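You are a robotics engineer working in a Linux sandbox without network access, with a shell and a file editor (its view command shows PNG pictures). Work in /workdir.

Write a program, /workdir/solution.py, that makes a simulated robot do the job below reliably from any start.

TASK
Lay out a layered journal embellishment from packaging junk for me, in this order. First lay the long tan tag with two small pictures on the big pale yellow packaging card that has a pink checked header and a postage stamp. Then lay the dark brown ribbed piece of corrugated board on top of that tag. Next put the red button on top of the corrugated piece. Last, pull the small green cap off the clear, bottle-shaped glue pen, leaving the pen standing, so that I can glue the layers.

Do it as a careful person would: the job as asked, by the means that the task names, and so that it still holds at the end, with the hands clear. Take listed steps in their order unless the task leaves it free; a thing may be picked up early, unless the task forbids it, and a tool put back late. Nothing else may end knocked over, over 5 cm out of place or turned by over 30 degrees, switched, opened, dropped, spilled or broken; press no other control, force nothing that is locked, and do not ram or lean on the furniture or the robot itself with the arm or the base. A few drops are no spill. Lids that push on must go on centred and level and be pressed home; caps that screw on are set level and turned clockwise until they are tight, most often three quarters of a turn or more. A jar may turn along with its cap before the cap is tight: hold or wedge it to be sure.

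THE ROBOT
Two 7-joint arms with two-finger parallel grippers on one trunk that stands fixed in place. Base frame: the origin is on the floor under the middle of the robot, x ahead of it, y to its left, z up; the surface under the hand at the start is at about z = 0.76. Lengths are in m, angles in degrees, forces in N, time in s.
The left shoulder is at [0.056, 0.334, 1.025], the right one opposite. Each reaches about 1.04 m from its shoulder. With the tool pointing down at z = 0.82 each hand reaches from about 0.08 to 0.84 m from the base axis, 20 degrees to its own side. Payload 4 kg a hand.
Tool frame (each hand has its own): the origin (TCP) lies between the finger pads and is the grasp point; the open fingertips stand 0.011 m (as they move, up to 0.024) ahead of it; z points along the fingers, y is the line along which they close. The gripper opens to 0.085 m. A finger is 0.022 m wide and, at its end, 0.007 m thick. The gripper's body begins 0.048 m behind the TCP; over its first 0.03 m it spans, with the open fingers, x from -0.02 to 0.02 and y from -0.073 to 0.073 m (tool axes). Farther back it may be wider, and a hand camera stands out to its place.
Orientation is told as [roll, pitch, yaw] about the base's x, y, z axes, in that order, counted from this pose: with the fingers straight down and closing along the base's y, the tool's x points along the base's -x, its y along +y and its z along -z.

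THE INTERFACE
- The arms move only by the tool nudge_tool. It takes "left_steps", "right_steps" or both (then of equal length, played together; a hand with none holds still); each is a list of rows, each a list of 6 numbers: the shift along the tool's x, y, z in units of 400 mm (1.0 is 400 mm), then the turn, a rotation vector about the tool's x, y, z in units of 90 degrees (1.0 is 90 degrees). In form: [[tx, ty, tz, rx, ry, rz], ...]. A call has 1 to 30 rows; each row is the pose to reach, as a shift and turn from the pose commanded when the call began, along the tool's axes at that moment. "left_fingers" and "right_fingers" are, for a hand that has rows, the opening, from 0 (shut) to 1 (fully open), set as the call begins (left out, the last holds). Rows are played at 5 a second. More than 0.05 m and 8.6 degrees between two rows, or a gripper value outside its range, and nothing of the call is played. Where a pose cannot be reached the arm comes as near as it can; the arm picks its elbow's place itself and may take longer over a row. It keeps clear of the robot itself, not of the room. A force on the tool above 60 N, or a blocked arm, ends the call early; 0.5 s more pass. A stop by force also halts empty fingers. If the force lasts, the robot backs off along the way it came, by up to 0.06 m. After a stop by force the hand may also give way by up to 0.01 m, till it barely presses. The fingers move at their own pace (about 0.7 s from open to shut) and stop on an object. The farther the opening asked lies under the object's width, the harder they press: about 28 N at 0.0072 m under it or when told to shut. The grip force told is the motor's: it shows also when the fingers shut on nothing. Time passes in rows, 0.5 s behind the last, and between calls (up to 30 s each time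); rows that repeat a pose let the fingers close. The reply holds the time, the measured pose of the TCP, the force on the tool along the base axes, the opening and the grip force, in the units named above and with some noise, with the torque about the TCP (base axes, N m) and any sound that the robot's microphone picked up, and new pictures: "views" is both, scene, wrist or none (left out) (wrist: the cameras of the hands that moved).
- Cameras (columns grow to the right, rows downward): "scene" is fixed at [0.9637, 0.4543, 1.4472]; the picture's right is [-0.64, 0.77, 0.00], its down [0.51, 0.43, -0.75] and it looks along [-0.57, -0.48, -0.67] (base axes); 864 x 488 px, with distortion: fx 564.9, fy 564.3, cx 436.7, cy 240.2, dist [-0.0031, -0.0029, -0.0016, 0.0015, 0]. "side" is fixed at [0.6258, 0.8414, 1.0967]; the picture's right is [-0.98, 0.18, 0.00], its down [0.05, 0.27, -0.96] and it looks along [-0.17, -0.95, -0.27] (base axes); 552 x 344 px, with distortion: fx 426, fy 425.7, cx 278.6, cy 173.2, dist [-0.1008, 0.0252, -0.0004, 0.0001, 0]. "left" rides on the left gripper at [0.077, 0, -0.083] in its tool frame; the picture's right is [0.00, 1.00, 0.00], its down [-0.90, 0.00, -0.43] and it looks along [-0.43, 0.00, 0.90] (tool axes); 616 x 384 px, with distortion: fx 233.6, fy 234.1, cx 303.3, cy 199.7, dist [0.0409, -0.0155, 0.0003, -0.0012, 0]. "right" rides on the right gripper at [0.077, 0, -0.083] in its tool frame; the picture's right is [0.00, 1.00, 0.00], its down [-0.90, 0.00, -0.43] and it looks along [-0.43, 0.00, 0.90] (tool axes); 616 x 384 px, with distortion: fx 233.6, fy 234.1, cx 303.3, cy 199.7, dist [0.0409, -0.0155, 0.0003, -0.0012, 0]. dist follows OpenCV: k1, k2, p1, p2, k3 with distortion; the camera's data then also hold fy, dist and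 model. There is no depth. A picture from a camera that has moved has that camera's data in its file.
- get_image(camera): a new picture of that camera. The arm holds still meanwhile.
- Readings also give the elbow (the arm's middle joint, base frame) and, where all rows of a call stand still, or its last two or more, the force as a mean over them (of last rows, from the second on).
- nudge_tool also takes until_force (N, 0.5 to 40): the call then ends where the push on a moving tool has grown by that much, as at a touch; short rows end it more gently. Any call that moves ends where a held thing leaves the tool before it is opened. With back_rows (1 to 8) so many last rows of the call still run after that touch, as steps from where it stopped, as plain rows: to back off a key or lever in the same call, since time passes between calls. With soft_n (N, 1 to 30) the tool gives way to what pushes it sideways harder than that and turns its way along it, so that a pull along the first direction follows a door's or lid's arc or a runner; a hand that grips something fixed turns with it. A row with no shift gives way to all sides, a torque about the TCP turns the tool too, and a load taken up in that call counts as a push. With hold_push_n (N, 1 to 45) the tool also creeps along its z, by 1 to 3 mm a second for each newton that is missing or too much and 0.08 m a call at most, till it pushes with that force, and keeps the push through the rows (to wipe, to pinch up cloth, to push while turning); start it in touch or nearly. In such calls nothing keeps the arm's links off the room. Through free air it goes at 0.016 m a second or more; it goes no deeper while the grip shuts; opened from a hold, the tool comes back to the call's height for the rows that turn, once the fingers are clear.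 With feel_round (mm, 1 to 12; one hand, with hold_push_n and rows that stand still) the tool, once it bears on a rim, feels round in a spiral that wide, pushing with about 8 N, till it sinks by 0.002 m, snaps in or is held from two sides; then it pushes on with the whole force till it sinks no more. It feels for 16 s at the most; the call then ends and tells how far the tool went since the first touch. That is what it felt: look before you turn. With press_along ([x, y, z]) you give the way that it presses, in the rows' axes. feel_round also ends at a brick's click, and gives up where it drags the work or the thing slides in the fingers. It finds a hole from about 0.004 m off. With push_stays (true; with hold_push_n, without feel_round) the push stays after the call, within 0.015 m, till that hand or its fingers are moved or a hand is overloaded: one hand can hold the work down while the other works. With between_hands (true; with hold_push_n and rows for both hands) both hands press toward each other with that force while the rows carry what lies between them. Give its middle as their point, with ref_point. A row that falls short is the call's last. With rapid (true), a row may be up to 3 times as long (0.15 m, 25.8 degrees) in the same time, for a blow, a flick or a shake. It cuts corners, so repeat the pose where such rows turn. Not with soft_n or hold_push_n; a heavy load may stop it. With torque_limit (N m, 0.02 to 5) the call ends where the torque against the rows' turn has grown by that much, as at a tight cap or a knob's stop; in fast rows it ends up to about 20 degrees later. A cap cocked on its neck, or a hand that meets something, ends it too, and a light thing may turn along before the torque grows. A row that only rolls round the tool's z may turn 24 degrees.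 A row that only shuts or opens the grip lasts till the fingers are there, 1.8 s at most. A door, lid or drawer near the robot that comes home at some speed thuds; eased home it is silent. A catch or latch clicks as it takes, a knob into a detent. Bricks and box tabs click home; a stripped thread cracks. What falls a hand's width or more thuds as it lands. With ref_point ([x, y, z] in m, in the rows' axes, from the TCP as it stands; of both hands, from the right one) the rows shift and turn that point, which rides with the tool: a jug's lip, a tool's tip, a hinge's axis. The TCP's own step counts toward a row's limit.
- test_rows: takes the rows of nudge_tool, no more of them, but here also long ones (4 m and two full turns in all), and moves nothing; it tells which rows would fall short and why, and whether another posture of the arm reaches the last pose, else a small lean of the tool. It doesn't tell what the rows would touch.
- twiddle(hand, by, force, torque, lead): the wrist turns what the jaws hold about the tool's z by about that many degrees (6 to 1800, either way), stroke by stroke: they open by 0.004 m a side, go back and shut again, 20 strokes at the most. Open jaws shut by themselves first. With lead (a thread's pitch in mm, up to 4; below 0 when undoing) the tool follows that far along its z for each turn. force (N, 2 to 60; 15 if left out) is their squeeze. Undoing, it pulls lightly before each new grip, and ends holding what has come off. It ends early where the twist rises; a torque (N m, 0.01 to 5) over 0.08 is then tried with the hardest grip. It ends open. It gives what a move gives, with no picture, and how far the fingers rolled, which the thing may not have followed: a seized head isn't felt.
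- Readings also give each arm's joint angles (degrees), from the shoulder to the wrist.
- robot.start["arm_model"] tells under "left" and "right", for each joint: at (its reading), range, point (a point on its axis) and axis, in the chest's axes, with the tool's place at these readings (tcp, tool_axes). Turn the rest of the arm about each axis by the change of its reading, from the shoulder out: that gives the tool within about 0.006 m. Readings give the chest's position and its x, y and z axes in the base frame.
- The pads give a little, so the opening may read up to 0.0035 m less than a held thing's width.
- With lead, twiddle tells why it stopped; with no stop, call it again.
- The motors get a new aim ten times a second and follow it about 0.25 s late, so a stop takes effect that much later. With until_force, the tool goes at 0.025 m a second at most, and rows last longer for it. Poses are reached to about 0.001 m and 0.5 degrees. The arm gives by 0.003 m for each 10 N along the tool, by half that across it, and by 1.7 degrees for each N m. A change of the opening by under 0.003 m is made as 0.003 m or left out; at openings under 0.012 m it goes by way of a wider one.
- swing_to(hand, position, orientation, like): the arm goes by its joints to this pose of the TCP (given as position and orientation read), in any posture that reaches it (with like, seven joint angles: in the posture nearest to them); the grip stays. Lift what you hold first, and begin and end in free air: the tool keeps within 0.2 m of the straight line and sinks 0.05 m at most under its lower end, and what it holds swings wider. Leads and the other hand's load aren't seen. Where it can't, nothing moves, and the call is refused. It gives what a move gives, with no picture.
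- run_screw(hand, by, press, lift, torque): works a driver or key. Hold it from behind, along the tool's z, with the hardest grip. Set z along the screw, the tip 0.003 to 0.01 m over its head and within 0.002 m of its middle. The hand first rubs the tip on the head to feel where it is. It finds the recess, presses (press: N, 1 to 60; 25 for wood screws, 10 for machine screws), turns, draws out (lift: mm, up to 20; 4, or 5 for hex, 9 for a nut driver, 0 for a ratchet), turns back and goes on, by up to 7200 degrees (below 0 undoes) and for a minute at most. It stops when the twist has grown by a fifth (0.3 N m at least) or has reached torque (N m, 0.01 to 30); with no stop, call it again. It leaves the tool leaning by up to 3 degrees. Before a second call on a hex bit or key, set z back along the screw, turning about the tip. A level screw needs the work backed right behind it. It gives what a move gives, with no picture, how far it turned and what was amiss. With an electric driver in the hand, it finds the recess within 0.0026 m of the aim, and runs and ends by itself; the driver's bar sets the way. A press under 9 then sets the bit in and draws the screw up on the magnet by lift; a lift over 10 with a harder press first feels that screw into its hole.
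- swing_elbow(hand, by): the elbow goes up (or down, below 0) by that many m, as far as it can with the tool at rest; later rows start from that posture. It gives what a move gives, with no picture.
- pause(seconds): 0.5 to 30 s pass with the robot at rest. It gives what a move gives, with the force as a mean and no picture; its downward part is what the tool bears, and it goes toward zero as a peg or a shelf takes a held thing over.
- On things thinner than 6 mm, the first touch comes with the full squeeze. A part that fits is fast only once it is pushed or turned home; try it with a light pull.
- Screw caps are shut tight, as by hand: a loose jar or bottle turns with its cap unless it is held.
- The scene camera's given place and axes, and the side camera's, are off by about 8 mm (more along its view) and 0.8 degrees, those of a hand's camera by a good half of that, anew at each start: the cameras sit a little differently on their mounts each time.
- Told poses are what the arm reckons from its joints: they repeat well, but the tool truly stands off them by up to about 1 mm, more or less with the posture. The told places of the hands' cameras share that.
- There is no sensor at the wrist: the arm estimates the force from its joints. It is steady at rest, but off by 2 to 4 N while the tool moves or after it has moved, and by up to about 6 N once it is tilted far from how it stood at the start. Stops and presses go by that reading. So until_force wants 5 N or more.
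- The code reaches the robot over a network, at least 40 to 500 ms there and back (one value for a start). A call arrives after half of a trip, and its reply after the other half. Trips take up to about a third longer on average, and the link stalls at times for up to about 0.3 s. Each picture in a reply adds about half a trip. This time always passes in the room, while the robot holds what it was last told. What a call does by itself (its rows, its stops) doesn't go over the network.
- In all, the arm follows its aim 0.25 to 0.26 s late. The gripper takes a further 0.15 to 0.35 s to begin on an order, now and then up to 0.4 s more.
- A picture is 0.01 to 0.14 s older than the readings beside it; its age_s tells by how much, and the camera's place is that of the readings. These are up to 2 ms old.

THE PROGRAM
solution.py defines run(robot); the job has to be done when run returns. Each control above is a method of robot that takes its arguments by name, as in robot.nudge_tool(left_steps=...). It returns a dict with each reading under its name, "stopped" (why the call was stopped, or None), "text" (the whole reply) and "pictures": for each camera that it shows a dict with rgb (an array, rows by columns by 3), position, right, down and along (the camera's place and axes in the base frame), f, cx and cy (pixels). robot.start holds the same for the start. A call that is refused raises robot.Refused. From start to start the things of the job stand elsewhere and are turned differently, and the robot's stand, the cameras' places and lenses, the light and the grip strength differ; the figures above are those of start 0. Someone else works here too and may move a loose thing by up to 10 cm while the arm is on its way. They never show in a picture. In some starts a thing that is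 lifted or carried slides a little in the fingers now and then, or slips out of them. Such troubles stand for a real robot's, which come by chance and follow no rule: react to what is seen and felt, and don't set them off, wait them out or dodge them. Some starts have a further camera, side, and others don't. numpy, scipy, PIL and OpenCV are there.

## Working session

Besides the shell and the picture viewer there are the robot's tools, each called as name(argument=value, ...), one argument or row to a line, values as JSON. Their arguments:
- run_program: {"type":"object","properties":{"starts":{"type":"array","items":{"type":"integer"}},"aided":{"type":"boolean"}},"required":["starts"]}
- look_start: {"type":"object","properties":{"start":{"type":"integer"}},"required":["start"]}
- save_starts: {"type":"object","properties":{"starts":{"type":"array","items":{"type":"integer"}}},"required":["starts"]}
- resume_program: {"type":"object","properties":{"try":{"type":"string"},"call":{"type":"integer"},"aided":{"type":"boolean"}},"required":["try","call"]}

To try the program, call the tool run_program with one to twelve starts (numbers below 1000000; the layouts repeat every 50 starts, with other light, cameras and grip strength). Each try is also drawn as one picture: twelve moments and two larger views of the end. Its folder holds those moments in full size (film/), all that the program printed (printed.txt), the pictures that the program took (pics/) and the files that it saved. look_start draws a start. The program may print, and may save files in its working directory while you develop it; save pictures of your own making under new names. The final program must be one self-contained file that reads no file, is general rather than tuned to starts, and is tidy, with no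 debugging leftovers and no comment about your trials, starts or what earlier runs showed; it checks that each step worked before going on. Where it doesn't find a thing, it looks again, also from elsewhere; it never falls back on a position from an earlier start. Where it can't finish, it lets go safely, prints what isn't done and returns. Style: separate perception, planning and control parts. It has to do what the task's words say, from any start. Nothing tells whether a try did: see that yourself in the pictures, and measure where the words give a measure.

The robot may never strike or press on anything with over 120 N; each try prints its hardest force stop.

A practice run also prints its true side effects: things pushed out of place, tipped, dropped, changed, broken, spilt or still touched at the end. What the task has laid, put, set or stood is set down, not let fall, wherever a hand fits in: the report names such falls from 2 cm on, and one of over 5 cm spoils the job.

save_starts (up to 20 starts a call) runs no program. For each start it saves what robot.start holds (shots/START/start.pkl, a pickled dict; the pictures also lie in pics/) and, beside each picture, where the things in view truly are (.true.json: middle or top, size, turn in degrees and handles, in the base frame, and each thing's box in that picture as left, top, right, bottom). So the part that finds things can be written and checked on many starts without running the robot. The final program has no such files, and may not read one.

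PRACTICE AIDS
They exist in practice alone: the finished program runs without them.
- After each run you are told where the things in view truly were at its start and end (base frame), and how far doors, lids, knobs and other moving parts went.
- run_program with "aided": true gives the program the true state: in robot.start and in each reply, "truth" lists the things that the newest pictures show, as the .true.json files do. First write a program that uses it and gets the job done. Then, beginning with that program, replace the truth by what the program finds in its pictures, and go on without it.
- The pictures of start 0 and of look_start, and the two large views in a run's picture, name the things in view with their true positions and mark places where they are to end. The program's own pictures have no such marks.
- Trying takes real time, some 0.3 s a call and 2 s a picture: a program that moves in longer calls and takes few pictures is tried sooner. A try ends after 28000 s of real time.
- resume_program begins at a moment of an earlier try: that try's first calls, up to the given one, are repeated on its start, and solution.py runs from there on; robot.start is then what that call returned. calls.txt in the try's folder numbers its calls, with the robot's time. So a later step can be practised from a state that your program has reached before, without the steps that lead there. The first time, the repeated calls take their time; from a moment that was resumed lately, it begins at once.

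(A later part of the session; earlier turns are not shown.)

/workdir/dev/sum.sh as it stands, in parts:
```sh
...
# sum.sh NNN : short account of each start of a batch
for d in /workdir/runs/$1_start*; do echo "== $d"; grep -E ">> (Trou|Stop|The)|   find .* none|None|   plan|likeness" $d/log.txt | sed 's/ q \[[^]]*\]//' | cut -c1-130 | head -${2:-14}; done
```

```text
Done: putting the red button on the piece.
Done: pulling the cap off the glue pen.
Trouble: the right hand fell short: stopped in row 10 (right hand): the held thing left the tool; the commanded pose is now the measured one.
Done: setting the cap down.
Done: checking the layers and clearing the hands.

start 51: the program ran to its end; ended at 421 s after 177 calls; force stops 0; side effects: none; picture: runs/037_start51/film.png
truly, at the start (base frame, m): finished kraft tag middle [0.533, -0.178, 0.761], turned 150.0 degrees; cream hang card with a checked header middle [0.727, 0.145, 0.762], turned -85.0 degrees; piece of inked corrugated board middle [0.459, 0.124, 0.761], turned -48.0 degrees; red button middle [0.434, -0.139, 0.761], turned 161.0 degrees; glue pen middle [0.786, 0.032, 0.818], turned -116.0 degrees; blue button middle [0.515, 0.27, 0.761], turned -90.0 degrees; blue side tab of the game carton middle [0.717, 0.269, 0.772], turned to -0.0 degrees (shut -5.0, open 150.0); barcode flap of the game carton middle [0.689, 0.352, 0.772], turned to -0.0 degrees (shut -5.0, open 150.0); cap of the glue pen middle [0.785, 0.031, 0.871], turned -116.0 degrees; plain white card middle [0.753, 0.157, 0.76], turned -97.0 degrees; strip of white gauze middle [0.645, -0.28, 0.761], its own corners [[0.623, -0.21, 0.761], [0.631, -0.355, 0.76], [0.667, -0.353, 0.76], [0.657, -0.206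, 0.762]], 96% lying open; windmill postage stamp middle [0.803, 0.177, 0.763], turned -86.0 degrees; stapler arm middle [0.73, -0.028, 0.774], turned to -0.0 degrees (shut 0.0, open 7.0); staple magazine middle [0.727, -0.05, 0.774], turned to -0.0 degrees (shut 0.0, open 4.0); plum-headed sticker card sealed in its sleeve middle [0.824, 0.177, 0.761], turned -132.0 degrees; aged tan card middle [0.789, 0.035, 0.761], turned -135.0 degrees
truly, at the end (base frame, m): finished kraft tag middle [0.711, 0.151, 0.763], turned -173.0 degrees; cream hang card with a checked header middle [0.728, 0.146, 0.762], turned -85.0 degrees; piece of inked corrugated board middle [0.717, 0.158, 0.764], turned -74.0 degrees; red button middle [0.716, 0.153, 0.767], turned -143.0 degrees; glue pen middle [0.786, 0.032, 0.818], turned -116.0 degrees; short white slip of paper middle [0.6, -0.45, 0.76], its own corners [[0.591, -0.439, 0.76], [0.607, -0.461, 0.76], [0.612, -0.458, 0.76], [0.612, -0.458, 0.76]], 100% lying open; blue button middle [0.515, 0.27, 0.761], turned -90.0 degrees; strip of white gauze middle [0.645, -0.28, 0.761], its own corners [[0.623, -0.21, 0.761], [0.631, -0.355, 0.76], [0.667, -0.353, 0.76], [0.657, -0.206, 0.762]], 96% lying open; barcode flap of the game carton middle [0.689, 0.352, 0.771], turned to -0.6 degrees (shut -5.0, open 150.0); long white offcut middle [0.724, 0.436, 0.76], turned -89.0 degrees; blank manila tag middle [0.71, 0.55, 0.76], turned -84.0 degrees; blue side tab of the game carton middle [0.717, 0.269, 0.771], turned to -0.3 degrees (shut -5.0, open 150.0)
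truly, parts that move: blue side tab of the game carton turns from -5 (shut) to 150 (open) degrees: -0 at the start, -0.3 to -0 on the way, -0.3 at the end; barcode flap of the game carton turns from -5 (shut) to 150 (open) degrees: -0 at the start, -0.6 to -0 on the way, -0.6 at the end; stapler arm turns from 0 (shut) to 7 (open) degrees: -0 at the start, -0 to -0 on the way, -0 at the end; staple magazine turns from 0 (shut) to 4 (open) degrees: -0 at the start, -0 to -0 on the way, -0 at the end; punch lever turns from 0 (shut) to 22 (open) degrees: -0 at the start, -0 to -0 on the way, -0 at the end
Done: looking over the table.
Done: laying the tag on the card.
Done: laying the corrugated piece on the tag.
Done: putting the red button on the piece.
Done: pulling the cap off the glue pen.
Done: setting the cap down.
Done: checking the layers and clearing the hands.

start 52: the program ran to its end; ended at 376 s after 177 calls; force stops 0; side effects: none; picture: runs/037_start52/film.png
truly, at the start (base frame, m): finished kraft tag middle [0.362, -0.156, 0.761], turned -13.0 degrees; cream hang card with a checked header middle [0.677, 0.145, 0.762], turned -85.0 degrees; piece of inked corrugated board middle [0.418, 0.221, 0.761], turned 176.0 degrees; red button middle [0.307, -0.06, 0.761], turned 90.0 degrees; glue pen middle [0.736, 0.032, 0.818], turned -116.0 degrees; blue button middle [0.465, 0.27, 0.761], turned -90.0 degrees; blue side tab of the game carton middle [0.667, 0.269, 0.772], turned to -0.0 degrees (shut -5.0, open 150.0); barcode flap of the game carton middle [0.639, 0.352, 0.772], turned to -0.0 degrees (shut -5.0, open 150.0); plain white card middle [0.703, 0.157, 0.76], turned -97.0 degrees; cap of the glue pen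 middle [0.735, 0.031, 0.871], turned -116.0 degrees; long white offcut middle [0.674, 0.436, 0.76], turned -89.0 degrees; strip of white gauze middle [0.595, -0.28, 0.761], its own corners [[0.573, -0.21, 0.761], [0.581, -0.355, 0.76], [0.617, -0.353, 0.76], [0.607, -0.206, 0.762]], 96% lying open; windmill postage stamp middle [0.753, 0.177, 0.763], turned -86.0 degrees; plum-headed sticker card sealed in its sleeve middle [0.774, 0.177, 0.761], turned -132.0 degrees; flattened game carton middle [0.775, 0.338, 0.77], turned -90.0 degrees; rose-gold stapler middle [0.679, -0.061, 0.774], turned 13.0 degrees
truly, at the end (base frame, m): finished kraft tag middle [0.667, 0.143, 0.763], turned 7.0 degrees; cream hang card with a checked header middle [0.678, 0.146, 0.762], turned -85.0 degrees; piece of inked corrugated board middle [0.659, 0.138, 0.764], turned 110.0 degrees; red button middle [0.659, 0.143, 0.767], turned 95.0 degrees; glue pen middle [0.736, 0.031, 0.818], turned -115.0 degrees; short white slip of paper middle [0.55, -0.45, 0.76], its own corners [[0.541, -0.439, 0.76], [0.557, -0.461, 0.76], [0.562, -0.458, 0.76], [0.562, -0.458, 0.76]], 100% lying open; blue button middle [0.465, 0.27, 0.761], turned -90.0 degrees; barcode flap of the game carton middle [0.639, 0.352, 0.771], turned to -0.5 degrees (shut -5.0, open 150.0); strip of white gauze middle [0.595, -0.28, 0.761], its own corners [[0.573, -0.21, 0.761], [0.581, -0.355, 0.76], [0.617, -0.353, 0.76], [0.607, -0.206, 0.762]], 96% lying open; long white offcut middle [0.674, 0.436, 0.76], turned -89.0 degrees; blank manila tag middle [0.66, 0.55, 0.76], turned -84.0 degrees; blue side tab of the game carton middle [0.667, 0.269, 0.771], turned to -0.2 degrees (shut -5.0, open 150.0); punch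 lever middle [0.755, -0.37, 0.81], turned to -0.0 degrees (shut 0.0, open 22.0); one-hole punch middle [0.74, -0.37, 0.78], turned -90.0 degrees
truly, parts that move: blue side tab of the game carton turns from -5 (shut) to 150 (open) degrees: -0 at the start, -0.2 to -0 on the way, -0.2 at the end; barcode flap of the game carton turns from -5 (shut) to 150 (open) degrees: -0 at the start, -0.5 to -0 on the way, -0.5 at the end; punch lever turns from 0 (shut) to 22 (open) degrees: -0 at the start, -0 to -0 on the way, -0 at the end; staple magazine turns from 0 (shut) to 4 (open) degrees: -0 at the start, -0 to -0 on the way, -0 at the end; stapler arm turns from 0 (shut) to 7 (open) degrees: -0 at the start, -0 to -0 on the way, -0 at the end
Done: looking over the table.
Done: laying the tag on the card.
Trouble: the corrugated piece is no longer where it was.
Done: laying the corrugated piece on the tag.
Done: putting the red button on the piece.
Done: pulling the cap off the glue pen.
Done: setting the cap down.
Done: checking the layers and clearing the hands.

start 53: the program ran to its end; ended at 501 s after 249 calls; force stops 0; side effects: none; picture: runs/037_start53/film.png
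truly, at the start (base frame, m): finished kraft tag middle [0.513, -0.299, 0.761], turned -117.0 degrees; cream hang card with a checked header middle [0.727, 0.145, 0.762], turned -85.0 degrees; piece of inked corrugated board middle [0.58, 0.306, 0.761], turned -89.0 degrees; red button middle [0.595, 0.051, 0.761], turned -5.0 degrees; glue pen middle [0.786, 0.032, 0.818], turned -116.0 degrees; blue button middle [0.515, 0.27, 0.761], turned -90.0 degrees; barcode flap of the game carton middle [0.689, 0.352, 0.772], turned to -0.0 degrees (shut -5.0, open 150.0); blue side tab of the game carton middle [0.717, 0.269, 0.772], turned to -0.0 degrees (shut -5.0, open 150.0); long white offcut middle [0.724, 0.436, 0.76], turned -89.0 degrees; plain white card middle [0.753, 0.157, 0.76], turned -97.0 degrees; strip of white gauze middle [0.645, -0.28, 0.761], its own corners [[0.623, -0.21, 0.761], [0.631, -0.355, 0.76], [0.667, -0.353, 0.76], [0.657, -0.206, 0.762]], 96% lying open; rose-gold stapler middle [0.729, -0.061, 0.774], turned 13.0 degrees; staple magazine middle [0.727, -0.05, 0.774], turned to -0.0 degrees (shut 0.0, open 4.0); cap of the glue pen middle [0.785, 0.031, 0.871], turned -116.0 degrees; stapler arm middle [0.73, -0.028, 0.774], turned to -0.0 degrees (shut 0.0, open 7.0); windmill postage stamp middle [0.803, 0.177, 0.763], turned -86.0 degrees
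truly, at the end (base frame, m): finished kraft tag middle [0.717, 0.142, 0.763], turned 7.0 degrees; cream hang card with a checked header middle [0.728, 0.146, 0.762], turned -85.0 degrees; piece of inked corrugated board middle [0.713, 0.15, 0.764], turned -72.0 degrees; red button middle [0.711, 0.144, 0.767], turned -42.0 degrees; glue pen middle [0.784, 0.033, 0.818], turned -99.0 degrees; short white slip of paper middle [0.6, -0.45, 0.76], its own corners [[0.591, -0.439, 0.76], [0.607, -0.461, 0.76], [0.612, -0.458, 0.76], [0.612, -0.458, 0.76]], 100% lying open; blue button middle [0.515, 0.27, 0.761], turned -90.0 degrees; strip of white gauze middle [0.645, -0.28, 0.761], its own corners [[0.623, -0.21, 0.761], [0.631, -0.355, 0.76], [0.667, -0.353, 0.76], [0.657, -0.206, 0.762]], 96% lying open; barcode flap of the game carton middle [0.689, 0.352, 0.771], turned to -0.6 degrees (shut -5.0, open 150.0); long white offcut middle [0.724, 0.436, 0.76], turned -89.0 degrees; blank manila tag middle [0.71, 0.55, 0.76], turned -84.0 degrees; blue side tab of the game carton middle [0.717, 0.269, 0.771], turned to -0.3 degrees (shut -5.0, open 150.0)
truly, parts that move: barcode flap of the game carton turns from -5 (shut) to 150 (open) degrees: -0 at the start, -0.6 to -0 on the way, -0.6 at the end; blue side tab of the game carton turns from -5 (shut) to 150 (open) degrees: -0 at the start, -0.3 to -0 on the way, -0.3 at the end; staple magazine turns from 0 (shut) to 4 (open) degrees: -0 at the start, -0 to -0 on the way, -0 at the end; stapler arm turns from 0 (shut) to 7 (open) degrees: -0 at the start, -0 to -0 on the way, -0 at the end; punch lever turns from 0 (shut) to 22 (open) degrees: -0 at the start, -0 to -0 on the way, -0 at the end
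Done: looking over the table.
Done: laying the tag on the card.
Trouble: the corrugated piece is no longer where it was.
Done: laying the corrugated piece on the tag.
Trouble: the left hand fell short: stopped in row 4 (left hand): the held thing left the tool; the commanded pose is now the measured one.
Done: putting the red button on the piece.
Done: pulling the cap off the glue pen.
Trouble: the right hand fell short: stopped in row 5 (right hand): the held thing left the tool; the commanded pose is now the measured one.
Done: setting the cap down.
Done: checking the layers and clearing the hands.

start 54: the program ran to its end; ended at 433 s after 190 calls; force stops 0; side effects: none; picture: runs/037_start54/film.png
truly, at the start (base frame, m): finished kraft tag middle [0.474, -0.16, 0.761], turned 14.0 degrees; cream hang card with a checked header middle [0.777, 0.145, 0.762], turned -85.0 degrees; piece of inked corrugated board middle [0.483, -0.04, 0.761], turned 47.0 degrees; red button middle [0.579, -0.198, 0.761], turned -8.0 degrees; glue pen middle [0.836, 0.032, 0.818], turned -116.0 degrees; blue button middle [0.565, 0.27, 0.761], turned -90.0 degrees; strip of white gauze middle [0.695, -0.28, 0.761], its own corners [[0.673, -0.21, 0.761], [0.681, -0.355, 0.76], [0.717, -0.353, 0.76], [0.707, -0.207, 0.762]], 96% lying open; short white slip of paper middle [0.65, -0.45, 0.76], its own corners [[0.641, -0.439, 0.76], [0.657, -0.461, 0.76], [0.662, -0.458, 0.76], [0.662, -0.458, 0.76]], 100% lying open; strip of peeled liner middle [0.8, -0.18, 0.76], turned -90.0 degrees; cap of the glue pen middle [0.835, 0.031, 0.871], turned -116.0 degrees; blue side tab of the game carton middle [0.767, 0.269, 0.772], turned to -0.0 degrees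 (shut -5.0, open 150.0); rose-gold stapler middle [0.779, -0.061, 0.774], turned 13.0 degrees
truly, at the end (base frame, m): finished kraft tag middle [0.767, 0.143, 0.763], turned 7.0 degrees; cream hang card with a checked header middle [0.778, 0.146, 0.762], turned -85.0 degrees; piece of inked corrugated board middle [0.758, 0.138, 0.764], turned 107.0 degrees; red button middle [0.76, 0.142, 0.767], turned -38.0 degrees; glue pen middle [0.836, 0.031, 0.818], turned -115.0 degrees; blue button middle [0.565, 0.27, 0.761], turned -90.0 degrees; short white slip of paper middle [0.65, -0.45, 0.76], its own corners [[0.641, -0.439, 0.76], [0.657, -0.461, 0.76], [0.662, -0.458, 0.76], [0.662, -0.458, 0.76]], 100% lying open; strip of white gauze middle [0.695, -0.28, 0.761], its own corners [[0.673, -0.21, 0.761], [0.681, -0.355, 0.76], [0.717, -0.353, 0.76], [0.707, -0.207, 0.762]], 96% lying open; barcode flap of the game carton middle [0.739, 0.352, 0.771], turned to -0.5 degrees (shut -5.0, open 150.0); long white offcut middle [0.774, 0.436, 0.76], turned -89.0 degrees; blank manila tag middle [0.76, 0.55, 0.76], turned -84.0 degrees
truly, parts that move: blue side tab of the game carton turns from -5 (shut) to 150 (open) degrees: -0 at the start, -0.2 to -0 on the way, -0.2 at the end; barcode flap of the game carton turns from -5 (shut) to 150 (open) degrees: -0 at the start, -0.5 to -0 on the way, -0.5 at the end; punch lever turns from 0 (shut) to 22 (open) degrees: -0 at the start, -0 to -0 on the way, -0 at the end; staple magazine turns from 0 (shut) to 4 (open) degrees: -0 at the start, -0 to -0 on the way, -0 at the end; stapler arm turns from 0 (shut) to 7 (open) degrees: -0 at the start, -0 to -0 on the way, -0 at the end
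Done: looking over the table.
Done: laying the tag on the card.
Done: laying the corrugated piece on the tag.
Done: putting the red button on the piece.
Done: pulling the cap off the glue pen.
Done: setting the cap down.
Done: checking the layers and clearing the hands.

start 55: the program ran to its end; ended at 350 s after 178 calls; force stops 0; side effects: none; picture: runs/037_start55/film.png
truly, at the start (base frame, m): finished kraft tag middle [0.419, -0.226, 0.761], turned 37.0 degrees; cream hang card with a checked header middle [0.727, 0.095, 0.762], turned -85.0 degrees; piece of inked corrugated board middle [0.446, 0.168, 0.761], turned 171.0 degrees; red button middle [0.557, 0.03, 0.761], turned 169.0 degrees; glue pen middle [0.786, -0.018, 0.818], turned -116.0 degrees; strip of white gauze middle [0.645, -0.33, 0.761], its own corners [[0.623, -0.26, 0.761], [0.631, -0.405, 0.76], [0.667, -0.402, 0.76], [0.657, -0.256, 0.762]], 96% lying open; blue button middle [0.515, 0.22, 0.761], turned -90.0 degrees; rose-gold stapler middle [0.729, -0.111, 0.774], turned 13.0 degrees; strip of peeled liner middle [0.75, -0.23, 0.76], turned -90.0 degrees; staple magazine middle [0.727, -0.1, 0.774], turned to -0.0 degrees (shut 0.0, open 4.0); stapler arm middle [0.73, -0.078, 0.774], turned to -0.0 degrees (shut 0.0, open 7.0); short white slip of paper middle [0.6, -0.5, 0.76], its own corners [[0.591, -0.489, 0.76], [0.608, -0.511, 0.76], [0.612, -0.508, 0.76], [0.612, -0.508, 0.76]], 100% lying open; cap of the glue pen middle [0.785, -0.019, 0.871], turned -116.0 degrees; brown kraft card middle [0.76, -0.089, 0.76], turned -56.0 degrees; barcode flap of the game carton middle [0.689, 0.302, 0.772], turned to -0.0 degrees (shut -5.0, open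 150.0); blue side tab of the game carton middle [0.716, 0.219, 0.772], turned to -0.0 degrees (shut -5.0, open 150.0)
truly, at the end (base frame, m): finished kraft tag middle [0.717, 0.093, 0.763], turned 7.0 degrees; cream hang card with a checked header middle [0.727, 0.096, 0.762], turned -85.0 degrees; piece of inked corrugated board middle [0.712, 0.1, 0.764], turned -70.0 degrees; red button middle [0.71, 0.095, 0.767], turned -152.0 degrees; glue pen middle [0.786, -0.019, 0.818], turned -115.0 degrees; short white slip of paper middle [0.6, -0.5, 0.76], its own corners [[0.591, -0.489, 0.76], [0.608, -0.511, 0.76], [0.612, -0.508, 0.76], [0.612, -0.508, 0.76]], 100% lying open; blue button middle [0.515, 0.22, 0.761], turned -90.0 degrees; strip of white gauze middle [0.645, -0.33, 0.761], its own corners [[0.623, -0.26, 0.761], [0.631, -0.405, 0.76], [0.667, -0.402, 0.76], [0.657, -0.256, 0.762]], 96% lying open; barcode flap of the game carton middle [0.689, 0.302, 0.771], turned to -0.5 degrees (shut -5.0, open 150.0); blank manila tag middle [0.71, 0.5, 0.76], turned -84.0 degrees; long white offcut middle [0.724, 0.386, 0.76], turned -89.0 degrees; punch lever middle [0.805, -0.42, 0.81], turned to -0.0 degrees (shut 0.0, open 22.0); blue side tab of the game carton middle [0.716, 0.219, 0.771], turned to -0.2 degrees (shut -5.0, open 150.0)
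truly, parts that move: staple magazine turns from 0 (shut) to 4 (open) degrees: -0 at the start, -0 to -0 on the way, -0 at the end; stapler arm turns from 0 (shut) to 7 (open) degrees: -0 at the start, -0 to -0 on the way, -0 at the end; barcode flap of the game carton turns from -5 (shut) to 150 (open) degrees: -0 at the start, -0.5 to -0 on the way, -0.5 at the end; blue side tab of the game carton turns from -5 (shut) to 150 (open) degrees: -0 at the start, -0.2 to -0 on the way, -0.2 at the end; punch lever turns from 0 (shut) to 22 (open) degrees: -0 at the start, -0 to -0 on the way, -0 at the end
Done: looking over the table.
Done: laying the tag on the card.
Done: laying the corrugated piece on the tag.
Done: putting the red button on the piece.
Done: pulling the cap off the glue pen.
Done: setting the cap down.
Done: checking the layers and clearing the hands.
```

```bash
cd /workdir && for s in 65 69 53; do echo "== $s"; awk '/set_fingers<hold_pen/{f=1} /set_fingers<release/{if(c++>0 || '$s'==53){print; getline; print; exit}} f' runs/037_start$s/log.txt | sed 's/ q \[[^]]*\]//' | grep -vE "travel|swing|park" | cut -c1-135; done
```

```text
== 65
142 t324 set_fingers<hold_pen<pull_cap l [0.8325, -0.0158, 0.8219] [0, 70, 120] Fz 0.0 w 0.0337 21.2 
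142       ~ cap of the glu [0.832, -0.021, 0.871] -116.0 3 [0.862, 0.881]
143 t325 move<rise<pull_cap l [0.8322, -0.0158, 0.8281] [0, 70, 120] Fz -0.8 w 0.0337 21.0 
143       ~ glue pen [0.834, -0.019, 0.824] -116.0 3 [0.767, 0.882]
143       ~ cap of the glu [0.832, -0.021, 0.877] -116.0 3 [0.868, 0.887]
145    find cap [0.8319, -0.0209, 0.8731] err [-0.1, 0.1, -3.9]
146 t328 move<pull_cap<attempt r [0.8244, -0.0305, 0.8887] [0, 45, -125] Fz 0.5 w 0.0403 0.1 
147 t330 set_fingers<pull_cap<attempt r [0.8245, -0.0312, 0.8904] [0, 45, -125] Fz 2.4 w 0.0116 21.3 
148 t332 pull_cap<attempt<run r [0.8243, -0.0306, 0.9152] [0, 45, -125] Fz 0.5 w 0.0036 0.5 stopped in row 8 (right hand): the held thi
150 t334 pull_cap<attempt<run l [0.833, -0.0155, 0.8224] [0, 70, 120] Fz 0.3 w 0.0337 21.4 
150       ~ glue pen [0.835, -0.019, 0.818] -115.0 2 [0.761, 0.876]
150       ~ cap of the glu [0.833, -0.02, 0.871] -115.0 2 [0.862, 0.881]
150 >> Trouble: the cap stayed on the pen.
151 t337 withdraw<attempt<run r [0.8038, -0.0595, 0.9646] [0, 45, -125] Fz 0.9 w 0.004 0.1 
154 t345 set_fingers<release_pen<withdraw l [0.8326, -0.0154, 0.822] [0, 70, 120] Fz -0.3 w 0.062 0.0 
155 t347 move<release_pen<withdraw l [0.8135, 0.0163, 0.8359] [0, 70, 121] Fz -0.1 w 0.062 0.0 
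156 t348 move<release_pen<withdraw l [0.8024, 0.0344, 0.8463] [0, 70, 120] Fz -0.8 w 0.062 0.0 
157    likeness 0.9550032615661621
158 t351 withdraw<attempt<run l [0.7794, 0.0747, 0.8777] [0, 70, 120] Fz -1.1 w 0.062 0.0 
164    find cap [0.834, -0.0191, 0.868] err [-1.0, 0.9, -3.0]
166 t374 move<hold_pen<pull_cap l [0.8029, 0.0341, 0.8433] [0, 70, 120] Fz -0.4 w 0.062 0.0 
169    find cap [0.8349, -0.0201, 0.8673] err [-0.1, -0.1, -3.7]
170 t382 move<hold_pen<pull_cap l [0.8324, -0.016, 0.822] [0, 70, 120] Fz -0.4 w 0.062 0.2 
171 t383 move<hold_pen<pull_cap r [0.8124, -0.053, 0.9124] [0, 45, -125] Fz 0.6 w 0.0399 0.1 
173    find cap [0.835, -0.0197, 0.8667] err [-0.0, 0.3, -4.3]
174 t386 set_fingers<hold_pen<pull_cap l [0.8332, -0.0162, 0.8221] [0, 70, 120] Fz 0.1 w 0.0337 20.9 
175 t388 move<rise<pull_cap l [0.8331, -0.0161, 0.8277] [0, 70, 120] Fz -1.2 w 0.0337 21.2 
175       ~ glue pen [0.834, -0.019, 0.824] -115.0 2 [0.766, 0.881]
175       ~ cap of the glu [0.833, -0.02, 0.877] -114.0 2 [0.867, 0.886]
177    find cap [0.8331, -0.0204, 0.8729] err [0.1, -0.4, -4.1]
178 t390 move<pull_cap<attempt r [0.826, -0.0299, 0.8889] [0, 45, -125] Fz 1.9 w 0.0399 0.0 
179 t392 set_fingers<pull_cap<attempt r [0.8258, -0.031, 0.8904] [0, 45, -125] Fz 4.2 w 0.0116 15.0 
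180 t394 pull_cap<attempt<run r [0.826, -0.0294, 0.9219] [0, 45, -125] Fz -0.3 w 0.0116 14.5 
180       ~ cap of the glu [0.834, -0.018, 0.907] -114.0 2 [0.898, 0.917]
182 t396 pull_cap<attempt<run l [0.8336, -0.0164, 0.8223] [0, 70, 120] Fz 0.5 w 0.0337 20.7 
182       ~ glue pen [0.835, -0.02, 0.818] -114.0 1 [0.761, 0.876]
182 >> Done: pulling the cap off the glue pen.
183 t399 move<lower_cap<put_cap_down r [0.6331, -0.0301, 0.8149] [0, 45, -125] Fz 0.8 w 0.0116 14.5 
183       ~ cap of the glu [0.641, -0.018, 0.8] -114.0 2 [0.79, 0.81]
184 t401 touch_down<lower_cap<put_cap_down r [0.6331, -0.03, 0.7919] [0, 45, -125] Fz 2.3 w 0.0116 15.2 
184       ~ cap of the glu [0.641, -0.018, 0.777] -114.0 2 [0.767, 0.786]
185 t403 touch_down<lower_cap<put_cap_down r [0.6335, -0.03, 0.7849] [0, 45, -125] Fz 2.3 w 0.0112 14.5 stopped in row 7 (right hand): 
185       ~ cap of the glu [0.642, -0.019, 0.77] -114.0 2 [0.76, 0.78]
186 t405 set_fingers<lower_cap<put_cap_down r [0.6336, -0.0298, 0.7848] [0, 45, -125] Fz 1.7 w 0.0297 0.1 
187 t407 move<lower_cap<put_cap_down r [0.6168, -0.053, 0.8428] [0, 45, -125] Fz 0.4 w 0.0297 0.0 
188 t409 set_fingers<release_pen<put_cap_down l [0.8335, -0.0164, 0.8223] [0, 70, 120] Fz 0.3 w 0.062 0.0 
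189 t411 move<release_pen<put_cap_down l [0.8149, 0.0157, 0.836] [0, 70, 120] Fz 0.5 w 0.062 0.1 
== 69
170 t363 set_fingers<hold_pen<pull_cap l [0.8328, 0.0366, 0.8243] [0, 70, 120] Fz -0.7 w 0.0335 18.9 
171 t364 move<rise<pull_cap l [0.8329, 0.036, 0.8298] [0, 70, 120] Fz -1.6 w 0.0335 18.5 
171       ~ glue pen [0.835, 0.03, 0.824] -116.0 2 [0.766, 0.881]
171       ~ cap of the glu [0.834, 0.029, 0.877] -116.0 2 [0.867, 0.886]
173    find cap [0.8336, 0.0314, 0.8756] err [-0.4, 2.4, -1.4]
174 t367 move<pull_cap<attempt r [0.8264, 0.0219, 0.8914] [0, 45, -125] Fz 0.0 w 0.0404 0.0 
175 t368 set_fingers<pull_cap<attempt r [0.8265, 0.0215, 0.8919] [0, 45, -125] Fz 0.5 w 0.012 15.5 
176 t371 pull_cap<attempt<run r [0.8275, 0.0212, 0.9259] [0, 45, -125] Fz -1.4 w 0.0029 0.0 stopped in row 8 (right hand): the held thi
178 t372 pull_cap<attempt<run l [0.8332, 0.0362, 0.8244] [0, 70, 120] Fz -0.9 w 0.0331 17.4 
178       ~ glue pen [0.835, 0.031, 0.819] -112.0 1 [0.762, 0.876]
178       ~ cap of the glu [0.834, 0.031, 0.872] -110.0 1 [0.863, 0.882]
178 >> Trouble: the cap stayed on the pen.
181 t380 set_fingers<release_pen<withdraw l [0.8332, 0.0362, 0.8245] [0, 70, 120] Fz -1.5 w 0.062 0.1 
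182 t382 move<release_pen<withdraw l [0.814, 0.0691, 0.8387] [0, 70, 120] Fz -1.1 w 0.062 0.0 
183 t383 move<release_pen<withdraw l [0.8066, 0.0838, 0.8438] [0, 70, 120] Fz 0.0 w 0.062 0.2 
184    likeness 0.9046557545661926
185 t386 withdraw<attempt<run l [0.7826, 0.1247, 0.8766] [0, 70, 120] Fz -0.1 w 0.062 0.0 
191    find cap [0.8363, 0.029, 0.8692] err [1.3, -0.0, -1.8]
193 t406 move<hold_pen<pull_cap l [0.8057, 0.0815, 0.8451] [1, 70, 121] Fz -0.4 w 0.062 0.0 
196    find cap [0.835, 0.0305, 0.8694] err [0.0, 1.5, -1.6]
197 t414 move<hold_pen<pull_cap l [0.8331, 0.0343, 0.8236] [0, 70, 120] Fz -2.2 w 0.062 0.0 
198 t415 move<hold_pen<pull_cap r [0.8118, -0.0024, 0.9133] [0, 45, -125] Fz 0.6 w 0.0396 0.1 
200    find cap [0.8351, 0.0308, 0.8694] err [0.1, 1.8, -1.6]
201 t418 set_fingers<hold_pen<pull_cap l [0.833, 0.0344, 0.824] [0, 70, 120] Fz -2.1 w 0.0331 17.6 
202 t419 move<rise<pull_cap l [0.8329, 0.0345, 0.8295] [0, 70, 120] Fz -3.1 w 0.0331 18.5 
202       ~ glue pen [0.835, 0.029, 0.824] -110.0 2 [0.766, 0.881]
202       ~ cap of the glu [0.834, 0.028, 0.877] -108.0 2 [0.867, 0.886]
204    find cap [0.8338, 0.0297, 0.8759] err [-0.2, 1.7, -1.1]
205 t421 move<pull_cap<attempt r [0.8273, 0.0199, 0.8923] [0, 45, -125] Fz -0.2 w 0.0396 0.0 
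206 t423 set_fingers<pull_cap<attempt r [0.8272, 0.0197, 0.8925] [0, 45, -124] Fz 0.4 w 0.012 18.4 
207 t426 pull_cap<attempt<run r [0.827, 0.0194, 0.926] [0, 45, -124] Fz 0.9 w 0.0096 19.1 
207       ~ glue pen [0.835, 0.029, 0.827] -97.0 1 [0.77, 0.884]
207       ~ cap of the glu [0.835, 0.029, 0.903] -95.0 1 [0.893, 0.912]
209 t428 pull_cap<attempt<run l [0.8328, 0.0341, 0.8238] [0, 70, 120] Fz 0.8 w 0.0312 18.8 
209       ~ glue pen [0.834, 0.029, 0.821] -97.0 1 [0.764, 0.878]
209 >> Done: pulling the cap off the glue pen.
210 t430 move<lower_cap<put_cap_down r [0.6339, 0.0212, 0.815] [0, 45, -125] Fz 0.6 w 0.0096 18.9 
210       ~ cap of the glu [0.642, 0.031, 0.792] -96.0 2 [0.782, 0.801]
211 t432 touch_down<lower_cap<put_cap_down r [0.6349, 0.0204, 0.7925] [0, 45, -125] Fz 1.8 w 0.0096 19.0 
211       ~ cap of the glu [0.643, 0.031, 0.769] -96.0 1 [0.76, 0.779]
212 t433 touch_down<lower_cap<put_cap_down r [0.6345, 0.0201, 0.7925] [0, 45, -125] Fz 0.6 w 0.0096 18.6 stopped in row 3 (right hand):
213 t434 touch_down<lower_cap<put_cap_down r [0.6349, 0.0205, 0.7924] [0, 45, -125] Fz 1.3 w 0.0096 18.7 stopped in row 3 (right hand):
214 t436 set_fingers<lower_cap<put_cap_down r [0.6348, 0.0206, 0.7924] [0, 45, -125] Fz 0.2 w 0.03 0.1 
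215 t438 move<lower_cap<put_cap_down r [0.6185, -0.0032, 0.8513] [0, 45, -125] Fz -0.8 w 0.03 0.1 
216 t440 set_fingers<release_pen<put_cap_down l [0.8328, 0.0342, 0.824] [0, 70, 120] Fz 0.4 w 0.062 0.1 
216       ~ glue pen [0.835, 0.029, 0.818] -95.0 1 [0.761, 0.875]
== 53
176 t351 set_fingers<hold_pen<pull_cap l [0.7829, 0.0343, 0.822] [0, 70, 120] Fz 1.2 w 0.0336 36.2 
177 t354 move<rise<pull_cap l [0.7828, 0.034, 0.8279] [-1, 70, 119] Fz 2.5 w 0.0328 28.8 
179    find cap [0.7816, 0.0296, 0.8679] err [-0.4, -0.4, -3.1]
180 t356 move<pull_cap<attempt r [0.7746, 0.0198, 0.883] [0, 45, -125] Fz 0.1 w 0.04 0.2 
181 t358 set_fingers<pull_cap<attempt r [0.7751, 0.0192, 0.8854] [0, 45, -125] Fz 2.4 w 0.0107 23.2 
181       ~ cap of the glu [0.785, 0.032, 0.871] -108.0 1 [0.862, 0.88]
182 t360 pull_cap<attempt<run r [0.7748, 0.0204, 0.9178] [0, 45, -125] Fz -1.0 w 0.0107 23.3 
182       ~ cap of the glu [0.784, 0.033, 0.903] -108.0 1 [0.894, 0.913]
184 t362 pull_cap<attempt<run l [0.783, 0.0345, 0.8284] [0, 70, 120] Fz 9.4 w 0.0313 17.1 
184 >> Done: pulling the cap off the glue pen.
185 t364 move<lower_cap<put_cap_down r [0.6872, 0.0196, 0.8957] [0, 45, -125] Fz 0.1 w 0.0041 0.1 stopped in row 5 (right hand): the he
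185 >> Trouble: the right hand fell short: stopped in row 5 (right hand): the held thing left the tool; the commanded pose is now the m
186 t367 withdraw<attempt<run r [0.6668, -0.0098, 0.9461] [0, 45, -125] Fz -0.2 w 0.0041 0.0 
189 t374 set_fingers<release_pen<withdraw l [0.7831, 0.0344, 0.8284] [0, 70, 120] Fz 0.9 w 0.0629 0.1 
190 t376 move<release_pen<withdraw l [0.7645, 0.0677, 0.8419] [0, 70, 120] Fz 1.5 w 0.0629 0.2 
```

```bash
cd /workdir; ls; ls src dev; wc -l src/*.py; ls runs | tail -20
```

```text
__pycache__
dev
pics
runs
shots
solution.py
src
start0
dev:
base.py
build.sh
cam.py
debug.py
e1.py
e10.py
e11.py
e12.py
e13.py
e14.py
e15.py
e2.py
e3.py
e4.py
e5.py
e6.py
e7.py
e8.py
e9.py
kin.py
lg.sh
lib.py
mont.py
push.py
sub.py
sum.sh
t_brown.py
t_cal.py
t_cal2.py
t_cal3.py
t_cap.py
t_cap2.py
t_col.py
t_exp.py
t_find.py
t_loop.py
t_plan.py
t_zoom.py
x1.py
x2.py

src:
a_head.py
b_camera.py
c_things.py
d_planning.py
e_control.py
f_job.py
   72 src/a_head.py
  163 src/b_camera.py
  311 src/c_things.py
  363 src/d_planning.py
  144 src/e_control.py
  465 src/f_job.py
 1518 total
033_start25
033_start26
033_start27
033_start28
033_start29
034_start22
035_start22
036_start12
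037_start50
037_start51
037_start52
037_start53
037_start54
037_start55
037_start57
037_start58
037_start65
037_start69
037_start72
037_start77
```

```bash
cd /workdir; cat src/a_head.py src/b_camera.py
```

```text
"""Lays a tag on a card, a piece of corrugated board on the tag and a button on the piece, then uncaps the glue pen.

Lengths are in metres, angles in degrees and forces in newtons; places are in the robot's base frame.
The parts are: geometry, perception (pictures to things), planning (things to poses), control (poses to motion)
and the job itself.
"""
from collections import Counter, namedtuple
from contextlib import suppress
from copy import copy
from functools import cached_property
from itertools import combinations, product

import cv2
import numpy as np
from scipy.optimize import least_squares
from scipy.spatial.transform import Rotation

# ======================================================================================================================
# Geometry
# ======================================================================================================================

TABLE = 0.7603
UP = np.array([0.0, 0.0, 1.0])
TOOL_DOWN = np.diag([-1.0, 1.0, -1.0])
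FULL_OPENING = 0.085
FINGER_WIDTH, FINGER_THICKNESS = 0.022, 0.007
CAMERA_ON_TOOL = np.array([0.077, 0.0, -0.083])

Pose = namedtuple("Pose", "position angles")  # of the TCP; angles are roll, pitch and yaw


class Trouble(Exception):
    """A step cannot be carried on."""


def heading(angle):
    """The level unit vector at this angle from the base's x axis."""
    return np.array([np.cos(np.radians(angle)), np.sin(np.radians(angle)), 0.0])


def bearing(vector):
    return float(np.degrees(np.arctan2(vector[1], vector[0])))


def wrap(angle, about=0.0, period=360.0):
    """The equivalent angle that lies nearest to `about`."""
    return (angle - about + period / 2) % period - period / 2 + about


def at_height(point, z):
    return np.array([point[0], point[1], z])


def level_distance(a, b):
    return float(np.hypot(a[0] - b[0], a[1] - b[1]))


def tool_axes(angles):
    """The tool's x, y and z axes, as columns."""
    return Rotation.from_euler("xyz", angles, degrees=True).as_matrix() @ TOOL_DOWN


def shifted(pose, shift):
    return Pose(pose.position + shift, pose.angles)


def tip_length(opening):
    """How far the fingertips stand ahead of the TCP."""
    return float(np.interp(opening, [0.0, 0.0205, 0.0355, 0.0505, 0.0655, 0.0752, 0.0853],
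                           [0.0241, 0.0240, 0.0229, 0.0209, 0.0175, 0.0146, 0.0108]))


# ======================================================================================================================
# Perception: cameras
# ======================================================================================================================

class View:
    """A picture of a hand's camera. `mount` corrects the camera's told place: a shift and a turn in its own axes."""

    def __init__(self, picture, hand, opening, mount):
        self.picture, self.hand, self.opening = picture, hand, opening
        self.rgb = np.asarray(picture["rgb"], np.uint8)
        told = np.array([picture["right"], picture["down"], picture["along"]], float).T
        self.axes = told @ Rotation.from_rotvec(mount[3:], degrees=True).as_matrix()
        self.position = np.asarray(picture["position"], float) + told @ mount[:3]
        self.matrix = np.array([[picture["f"], 0, picture["cx"]],
                                [0, picture.get("fy", picture["f"]), picture["cy"]], [0, 0, 1.0]])
        self.distortion = np.asarray(picture.get("dist", np.zeros(5)), float)

    def remounted(self, mount):
        return View(self.picture, self.hand, self.opening, mount)

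    def tilted(self, pivot, turn):
        """The same picture with the room turned about a point (by a rotation vector), to make a sloping thing level."""
        view, rotation = copy(self), Rotation.from_rotvec(turn, degrees=True).as_matrix()
        view.unhidden, view.table_tone = self.unhidden, self.table_tone
        view.position, view.axes = pivot + rotation @ (self.position - pivot), rotation @ self.axes
        return view

    def pixels(self, points):
        """Where these points show; those outside the lens's field get a place outside the picture."""
        local = (np.asarray(points) - self.position) @ self.axes
        x, y = (np.clip(local[..., k] / np.maximum(local[..., 2], 1e-6), -5, 5) for k in (0, 1))
        k1, k2, p1, p2, k3 = self.distortion
        r2 = np.minimum(x * x + y * y, 3.0)
        radial = 1 + r2 * (k1 + r2 * (k2 + r2 * k3))
        bent = np.stack([x * radial + 2 * p1 * x * y + p2 * (r2 + 2 * x * x),
                         y * radial + p1 * (r2 + 2 * y * y) + 2 * p2 * x * y], -1)
        return bent * np.diag(self.matrix)[:2] + self.matrix[:2, 2]

    def rays(self, pixels):
        flat = cv2.undistortPoints(np.asarray(pixels, float).reshape(-1, 1, 2), self.matrix, self.distortion)[:, 0]
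        rays = np.c_[flat, np.ones(len(flat))] @ self.axes.T
        return rays / np.linalg.norm(rays, axis=1, keepdims=True)

    def on_plane(self, pixels, z):
        rays = self.rays(pixels)
        return self.position + rays * ((z - self.position[2]) / rays[:, 2:])

    @cached_property
    def unhidden(self):
        """The pixels that the hand's own fingers leave free."""
        free = np.zeros(self.rgb.shape[:2], np.uint8)
        free[3:-3, 3:-3] = 1
        inner, tip = self.opening / 2 - 0.002, tip_length(self.opening) + 0.002
        finger = [(0.013, inner, tip), (0.013, inner + 0.013, tip), (0.013, inner, -0.035), (0.016, inner + 0.024, -0.03)]
        links = [(0.02, inner + 0.002, -0.025), (0.02, inner + 0.032, -0.025), (0.02, 0.012, -0.055), (0.02, 0.076, -0.055)]
        for solid, side in product((finger, links), (-1, 1)):
            corners = np.array([(face * x, side * y, z) for x, y, z in solid for face in (-1, 1)])
            outline = self.pixels(self.hand.position + corners @ tool_axes(self.hand.angles).T)
            cv2.fillConvexPoly(free, cv2.convexHull(np.int32(outline)), 0)
        return free

    @cached_property
    def table_tone(self):
        """Redness, yellowness and brightness of the pale table top in this picture's light."""
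        pixels = np.argwhere(self.unhidden)[::7, ::-1]
        rgb = cv2.blur(self.rgb, (3, 3))[pixels[:, 1], pixels[:, 0]]
        tone, (x, y, _) = tones(rgb), self.on_plane(pixels, TABLE).T
        pale = (np.abs(tone[:, 0] - 0.09) < 0.12) & (np.abs(tone[:, 1] - 0.08) < 0.1) & (tone[:, 2] > 4.3)
        on_table = pale & (self.rays(pixels)[:, 2] < 0) & (0.4 < x) & (x < 1.0) & (np.abs(y) < 0.7)
        pale = on_table if on_table.sum() > 400 else pale
        for chosen in (pale & (rgb.max(axis=1) < 250), pale):
            if chosen.sum() > 200:
                return np.array([*np.median(tone[chosen, :2], axis=0), np.median(tone[pale, 2])])
        return np.median(tone, axis=0)


def tones(rgb):
    """Redness, yellowness and brightness on a log scale, on which a change of light only adds a constant."""
    red, green, blue = np.moveaxis(np.log(np.asarray(rgb, np.float32) + 4), -1, 0)
    return np.stack([red - green, green - blue, green], -1)


class Plan:
    """A view redrawn from straight above, for things that lie at height z. Rows run along x, columns along y."""

    def __init__(self, view, centre, reach, z=TABLE, cell=0.001):
        self.view, self.z, self.cell = view, z, cell
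        self.origin = np.asarray(centre[:2], float) - reach
        size = np.int32(np.round(2 * np.broadcast_to(reach, 2) / cell)) + 1
        self.points = self.places(np.stack(np.meshgrid(np.arange(size[1]), np.arange(size[0])), -1))
        source = view.pixels(self.points).astype(np.float32)
        self.rgb = cv2.remap(cv2.GaussianBlur(view.rgb, (0, 0), 0.7), source, None, cv2.INTER_LINEAR)
        self.seen = cv2.remap(view.unhidden, source, None, cv2.INTER_NEAREST) > 0

    def places(self, cells):
        """The points of cells given as (column, row)."""
        flat = self.origin + np.asarray(cells, float)[..., ::-1] * self.cell
        return np.concatenate([flat, np.full(flat.shape[:-1] + (1,), self.z)], -1)

    def sample(self, layer, points):
        """A layer's values at a table of points; zero outside the plan."""
        cells = ((points[..., :2] - self.origin) / self.cell)[..., ::-1]
        return cv2.remap(layer.astype(np.float32), cells.astype(np.float32), None, cv2.INTER_LINEAR)

    @cached_property
    def colour(self):
        """How much redder, yellower and darker each cell is than the table would be there, shadows allowed for."""
        red, yellow, light = np.moveaxis(tones(self.rgb) - self.view.table_tone, -1, 0).astype(np.float32)
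        red = np.where(self.rgb[..., 0] > 251, np.maximum(red, 0), red)
        yellow = np.where(self.rgb[..., 1] > 251, np.maximum(yellow + 0.04, 0), yellow)
        ground = np.float32(self.seen & (np.abs(red) < 0.045) & (np.abs(yellow - 0.09) < 0.14) & (light > -0.6))
        spread = 0.015 / self.cell
        lit = cv2.GaussianBlur(ground * (light - 0.45 * yellow), (0, 0), spread)
        return red, yellow, lit / (cv2.GaussianBlur(ground, (0, 0), spread) + 0.002) - light


def grain(plan):
    """The fine pattern of a plan, freed of shading and contrast."""
    grey = cv2.GaussianBlur(np.log(plan.rgb.mean(axis=2) + 8), (0, 0), 1.0)
    fine = grey - cv2.GaussianBlur(grey, (0, 0), 6)
    spread = np.sqrt(cv2.GaussianBlur(fine * fine, (0, 0), 8)) + 0.01
    return np.clip(128 + 50 * fine / spread, 0, 255).astype(np.uint8)


def shared_spots(first, second):
    """The pixels of two plans' views that show the same spots."""
    both = cv2.erode(np.uint8(first.seen & second.seen), np.ones((51, 51), np.uint8))
    a, b = grain(first), grain(second)
    spots = cv2.goodFeaturesToTrack(a, 300, 0.03, 10, mask=both, blockSize=11)
    if spots is None:
        return [], []
    there, found, _ = cv2.calcOpticalFlowPyrLK(a, b, spots, None, winSize=(31, 31), maxLevel=2)
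    back, _, _ = cv2.calcOpticalFlowPyrLK(b, a, there, None, winSize=(31, 31), maxLevel=2)
    good = (found[:, 0] > 0) & (np.linalg.norm(back - spots, axis=2)[:, 0] < 0.3)
    good &= np.linalg.norm(there - spots, axis=2)[:, 0] < 30
    return first.view.pixels(first.places(spots[good, 0])), second.view.pixels(second.places(there[good, 0]))


def fit_mount(views, centre):
    """The camera's offset from its told place that makes these views of the table agree, and how many spots do."""
    usual = np.array([0.004] * 3 + [0.5] * 3)

    def gaps(trial):
        return np.concatenate([a.remounted(trial).on_plane(p, TABLE) - b.remounted(trial).on_plane(q, TABLE)
                               for a, b, p, q in pairs])[:, :2]

    def cost(scaled, tolerance):
        errors = gaps(scaled * usual) / tolerance
        squares = np.sum(errors ** 2, axis=1, keepdims=True) + 1e-9
        return np.r_[(errors * np.sqrt(np.log1p(squares) / squares)).ravel(), 2 * scaled]

    mount = np.zeros(6)
    for tolerances in ((0.003, 0.001), (0.001,), (0.0005,)):
        plans = [Plan(view.remounted(mount), centre, 0.22) for view in views]
        pairs = [(a.view, b.view, *shared_spots(a, b)) for a, b in combinations(plans, 2)]
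        pairs = [pair for pair in pairs if len(pair[2])]
        if not pairs:
            return mount, 0
        for tolerance in tolerances:
            mount = least_squares(cost, mount / usual, args=(tolerance,), xtol=1e-3).x * usual
    return mount, int(np.sum(np.linalg.norm(gaps(mount), axis=1) < 0.001))
```

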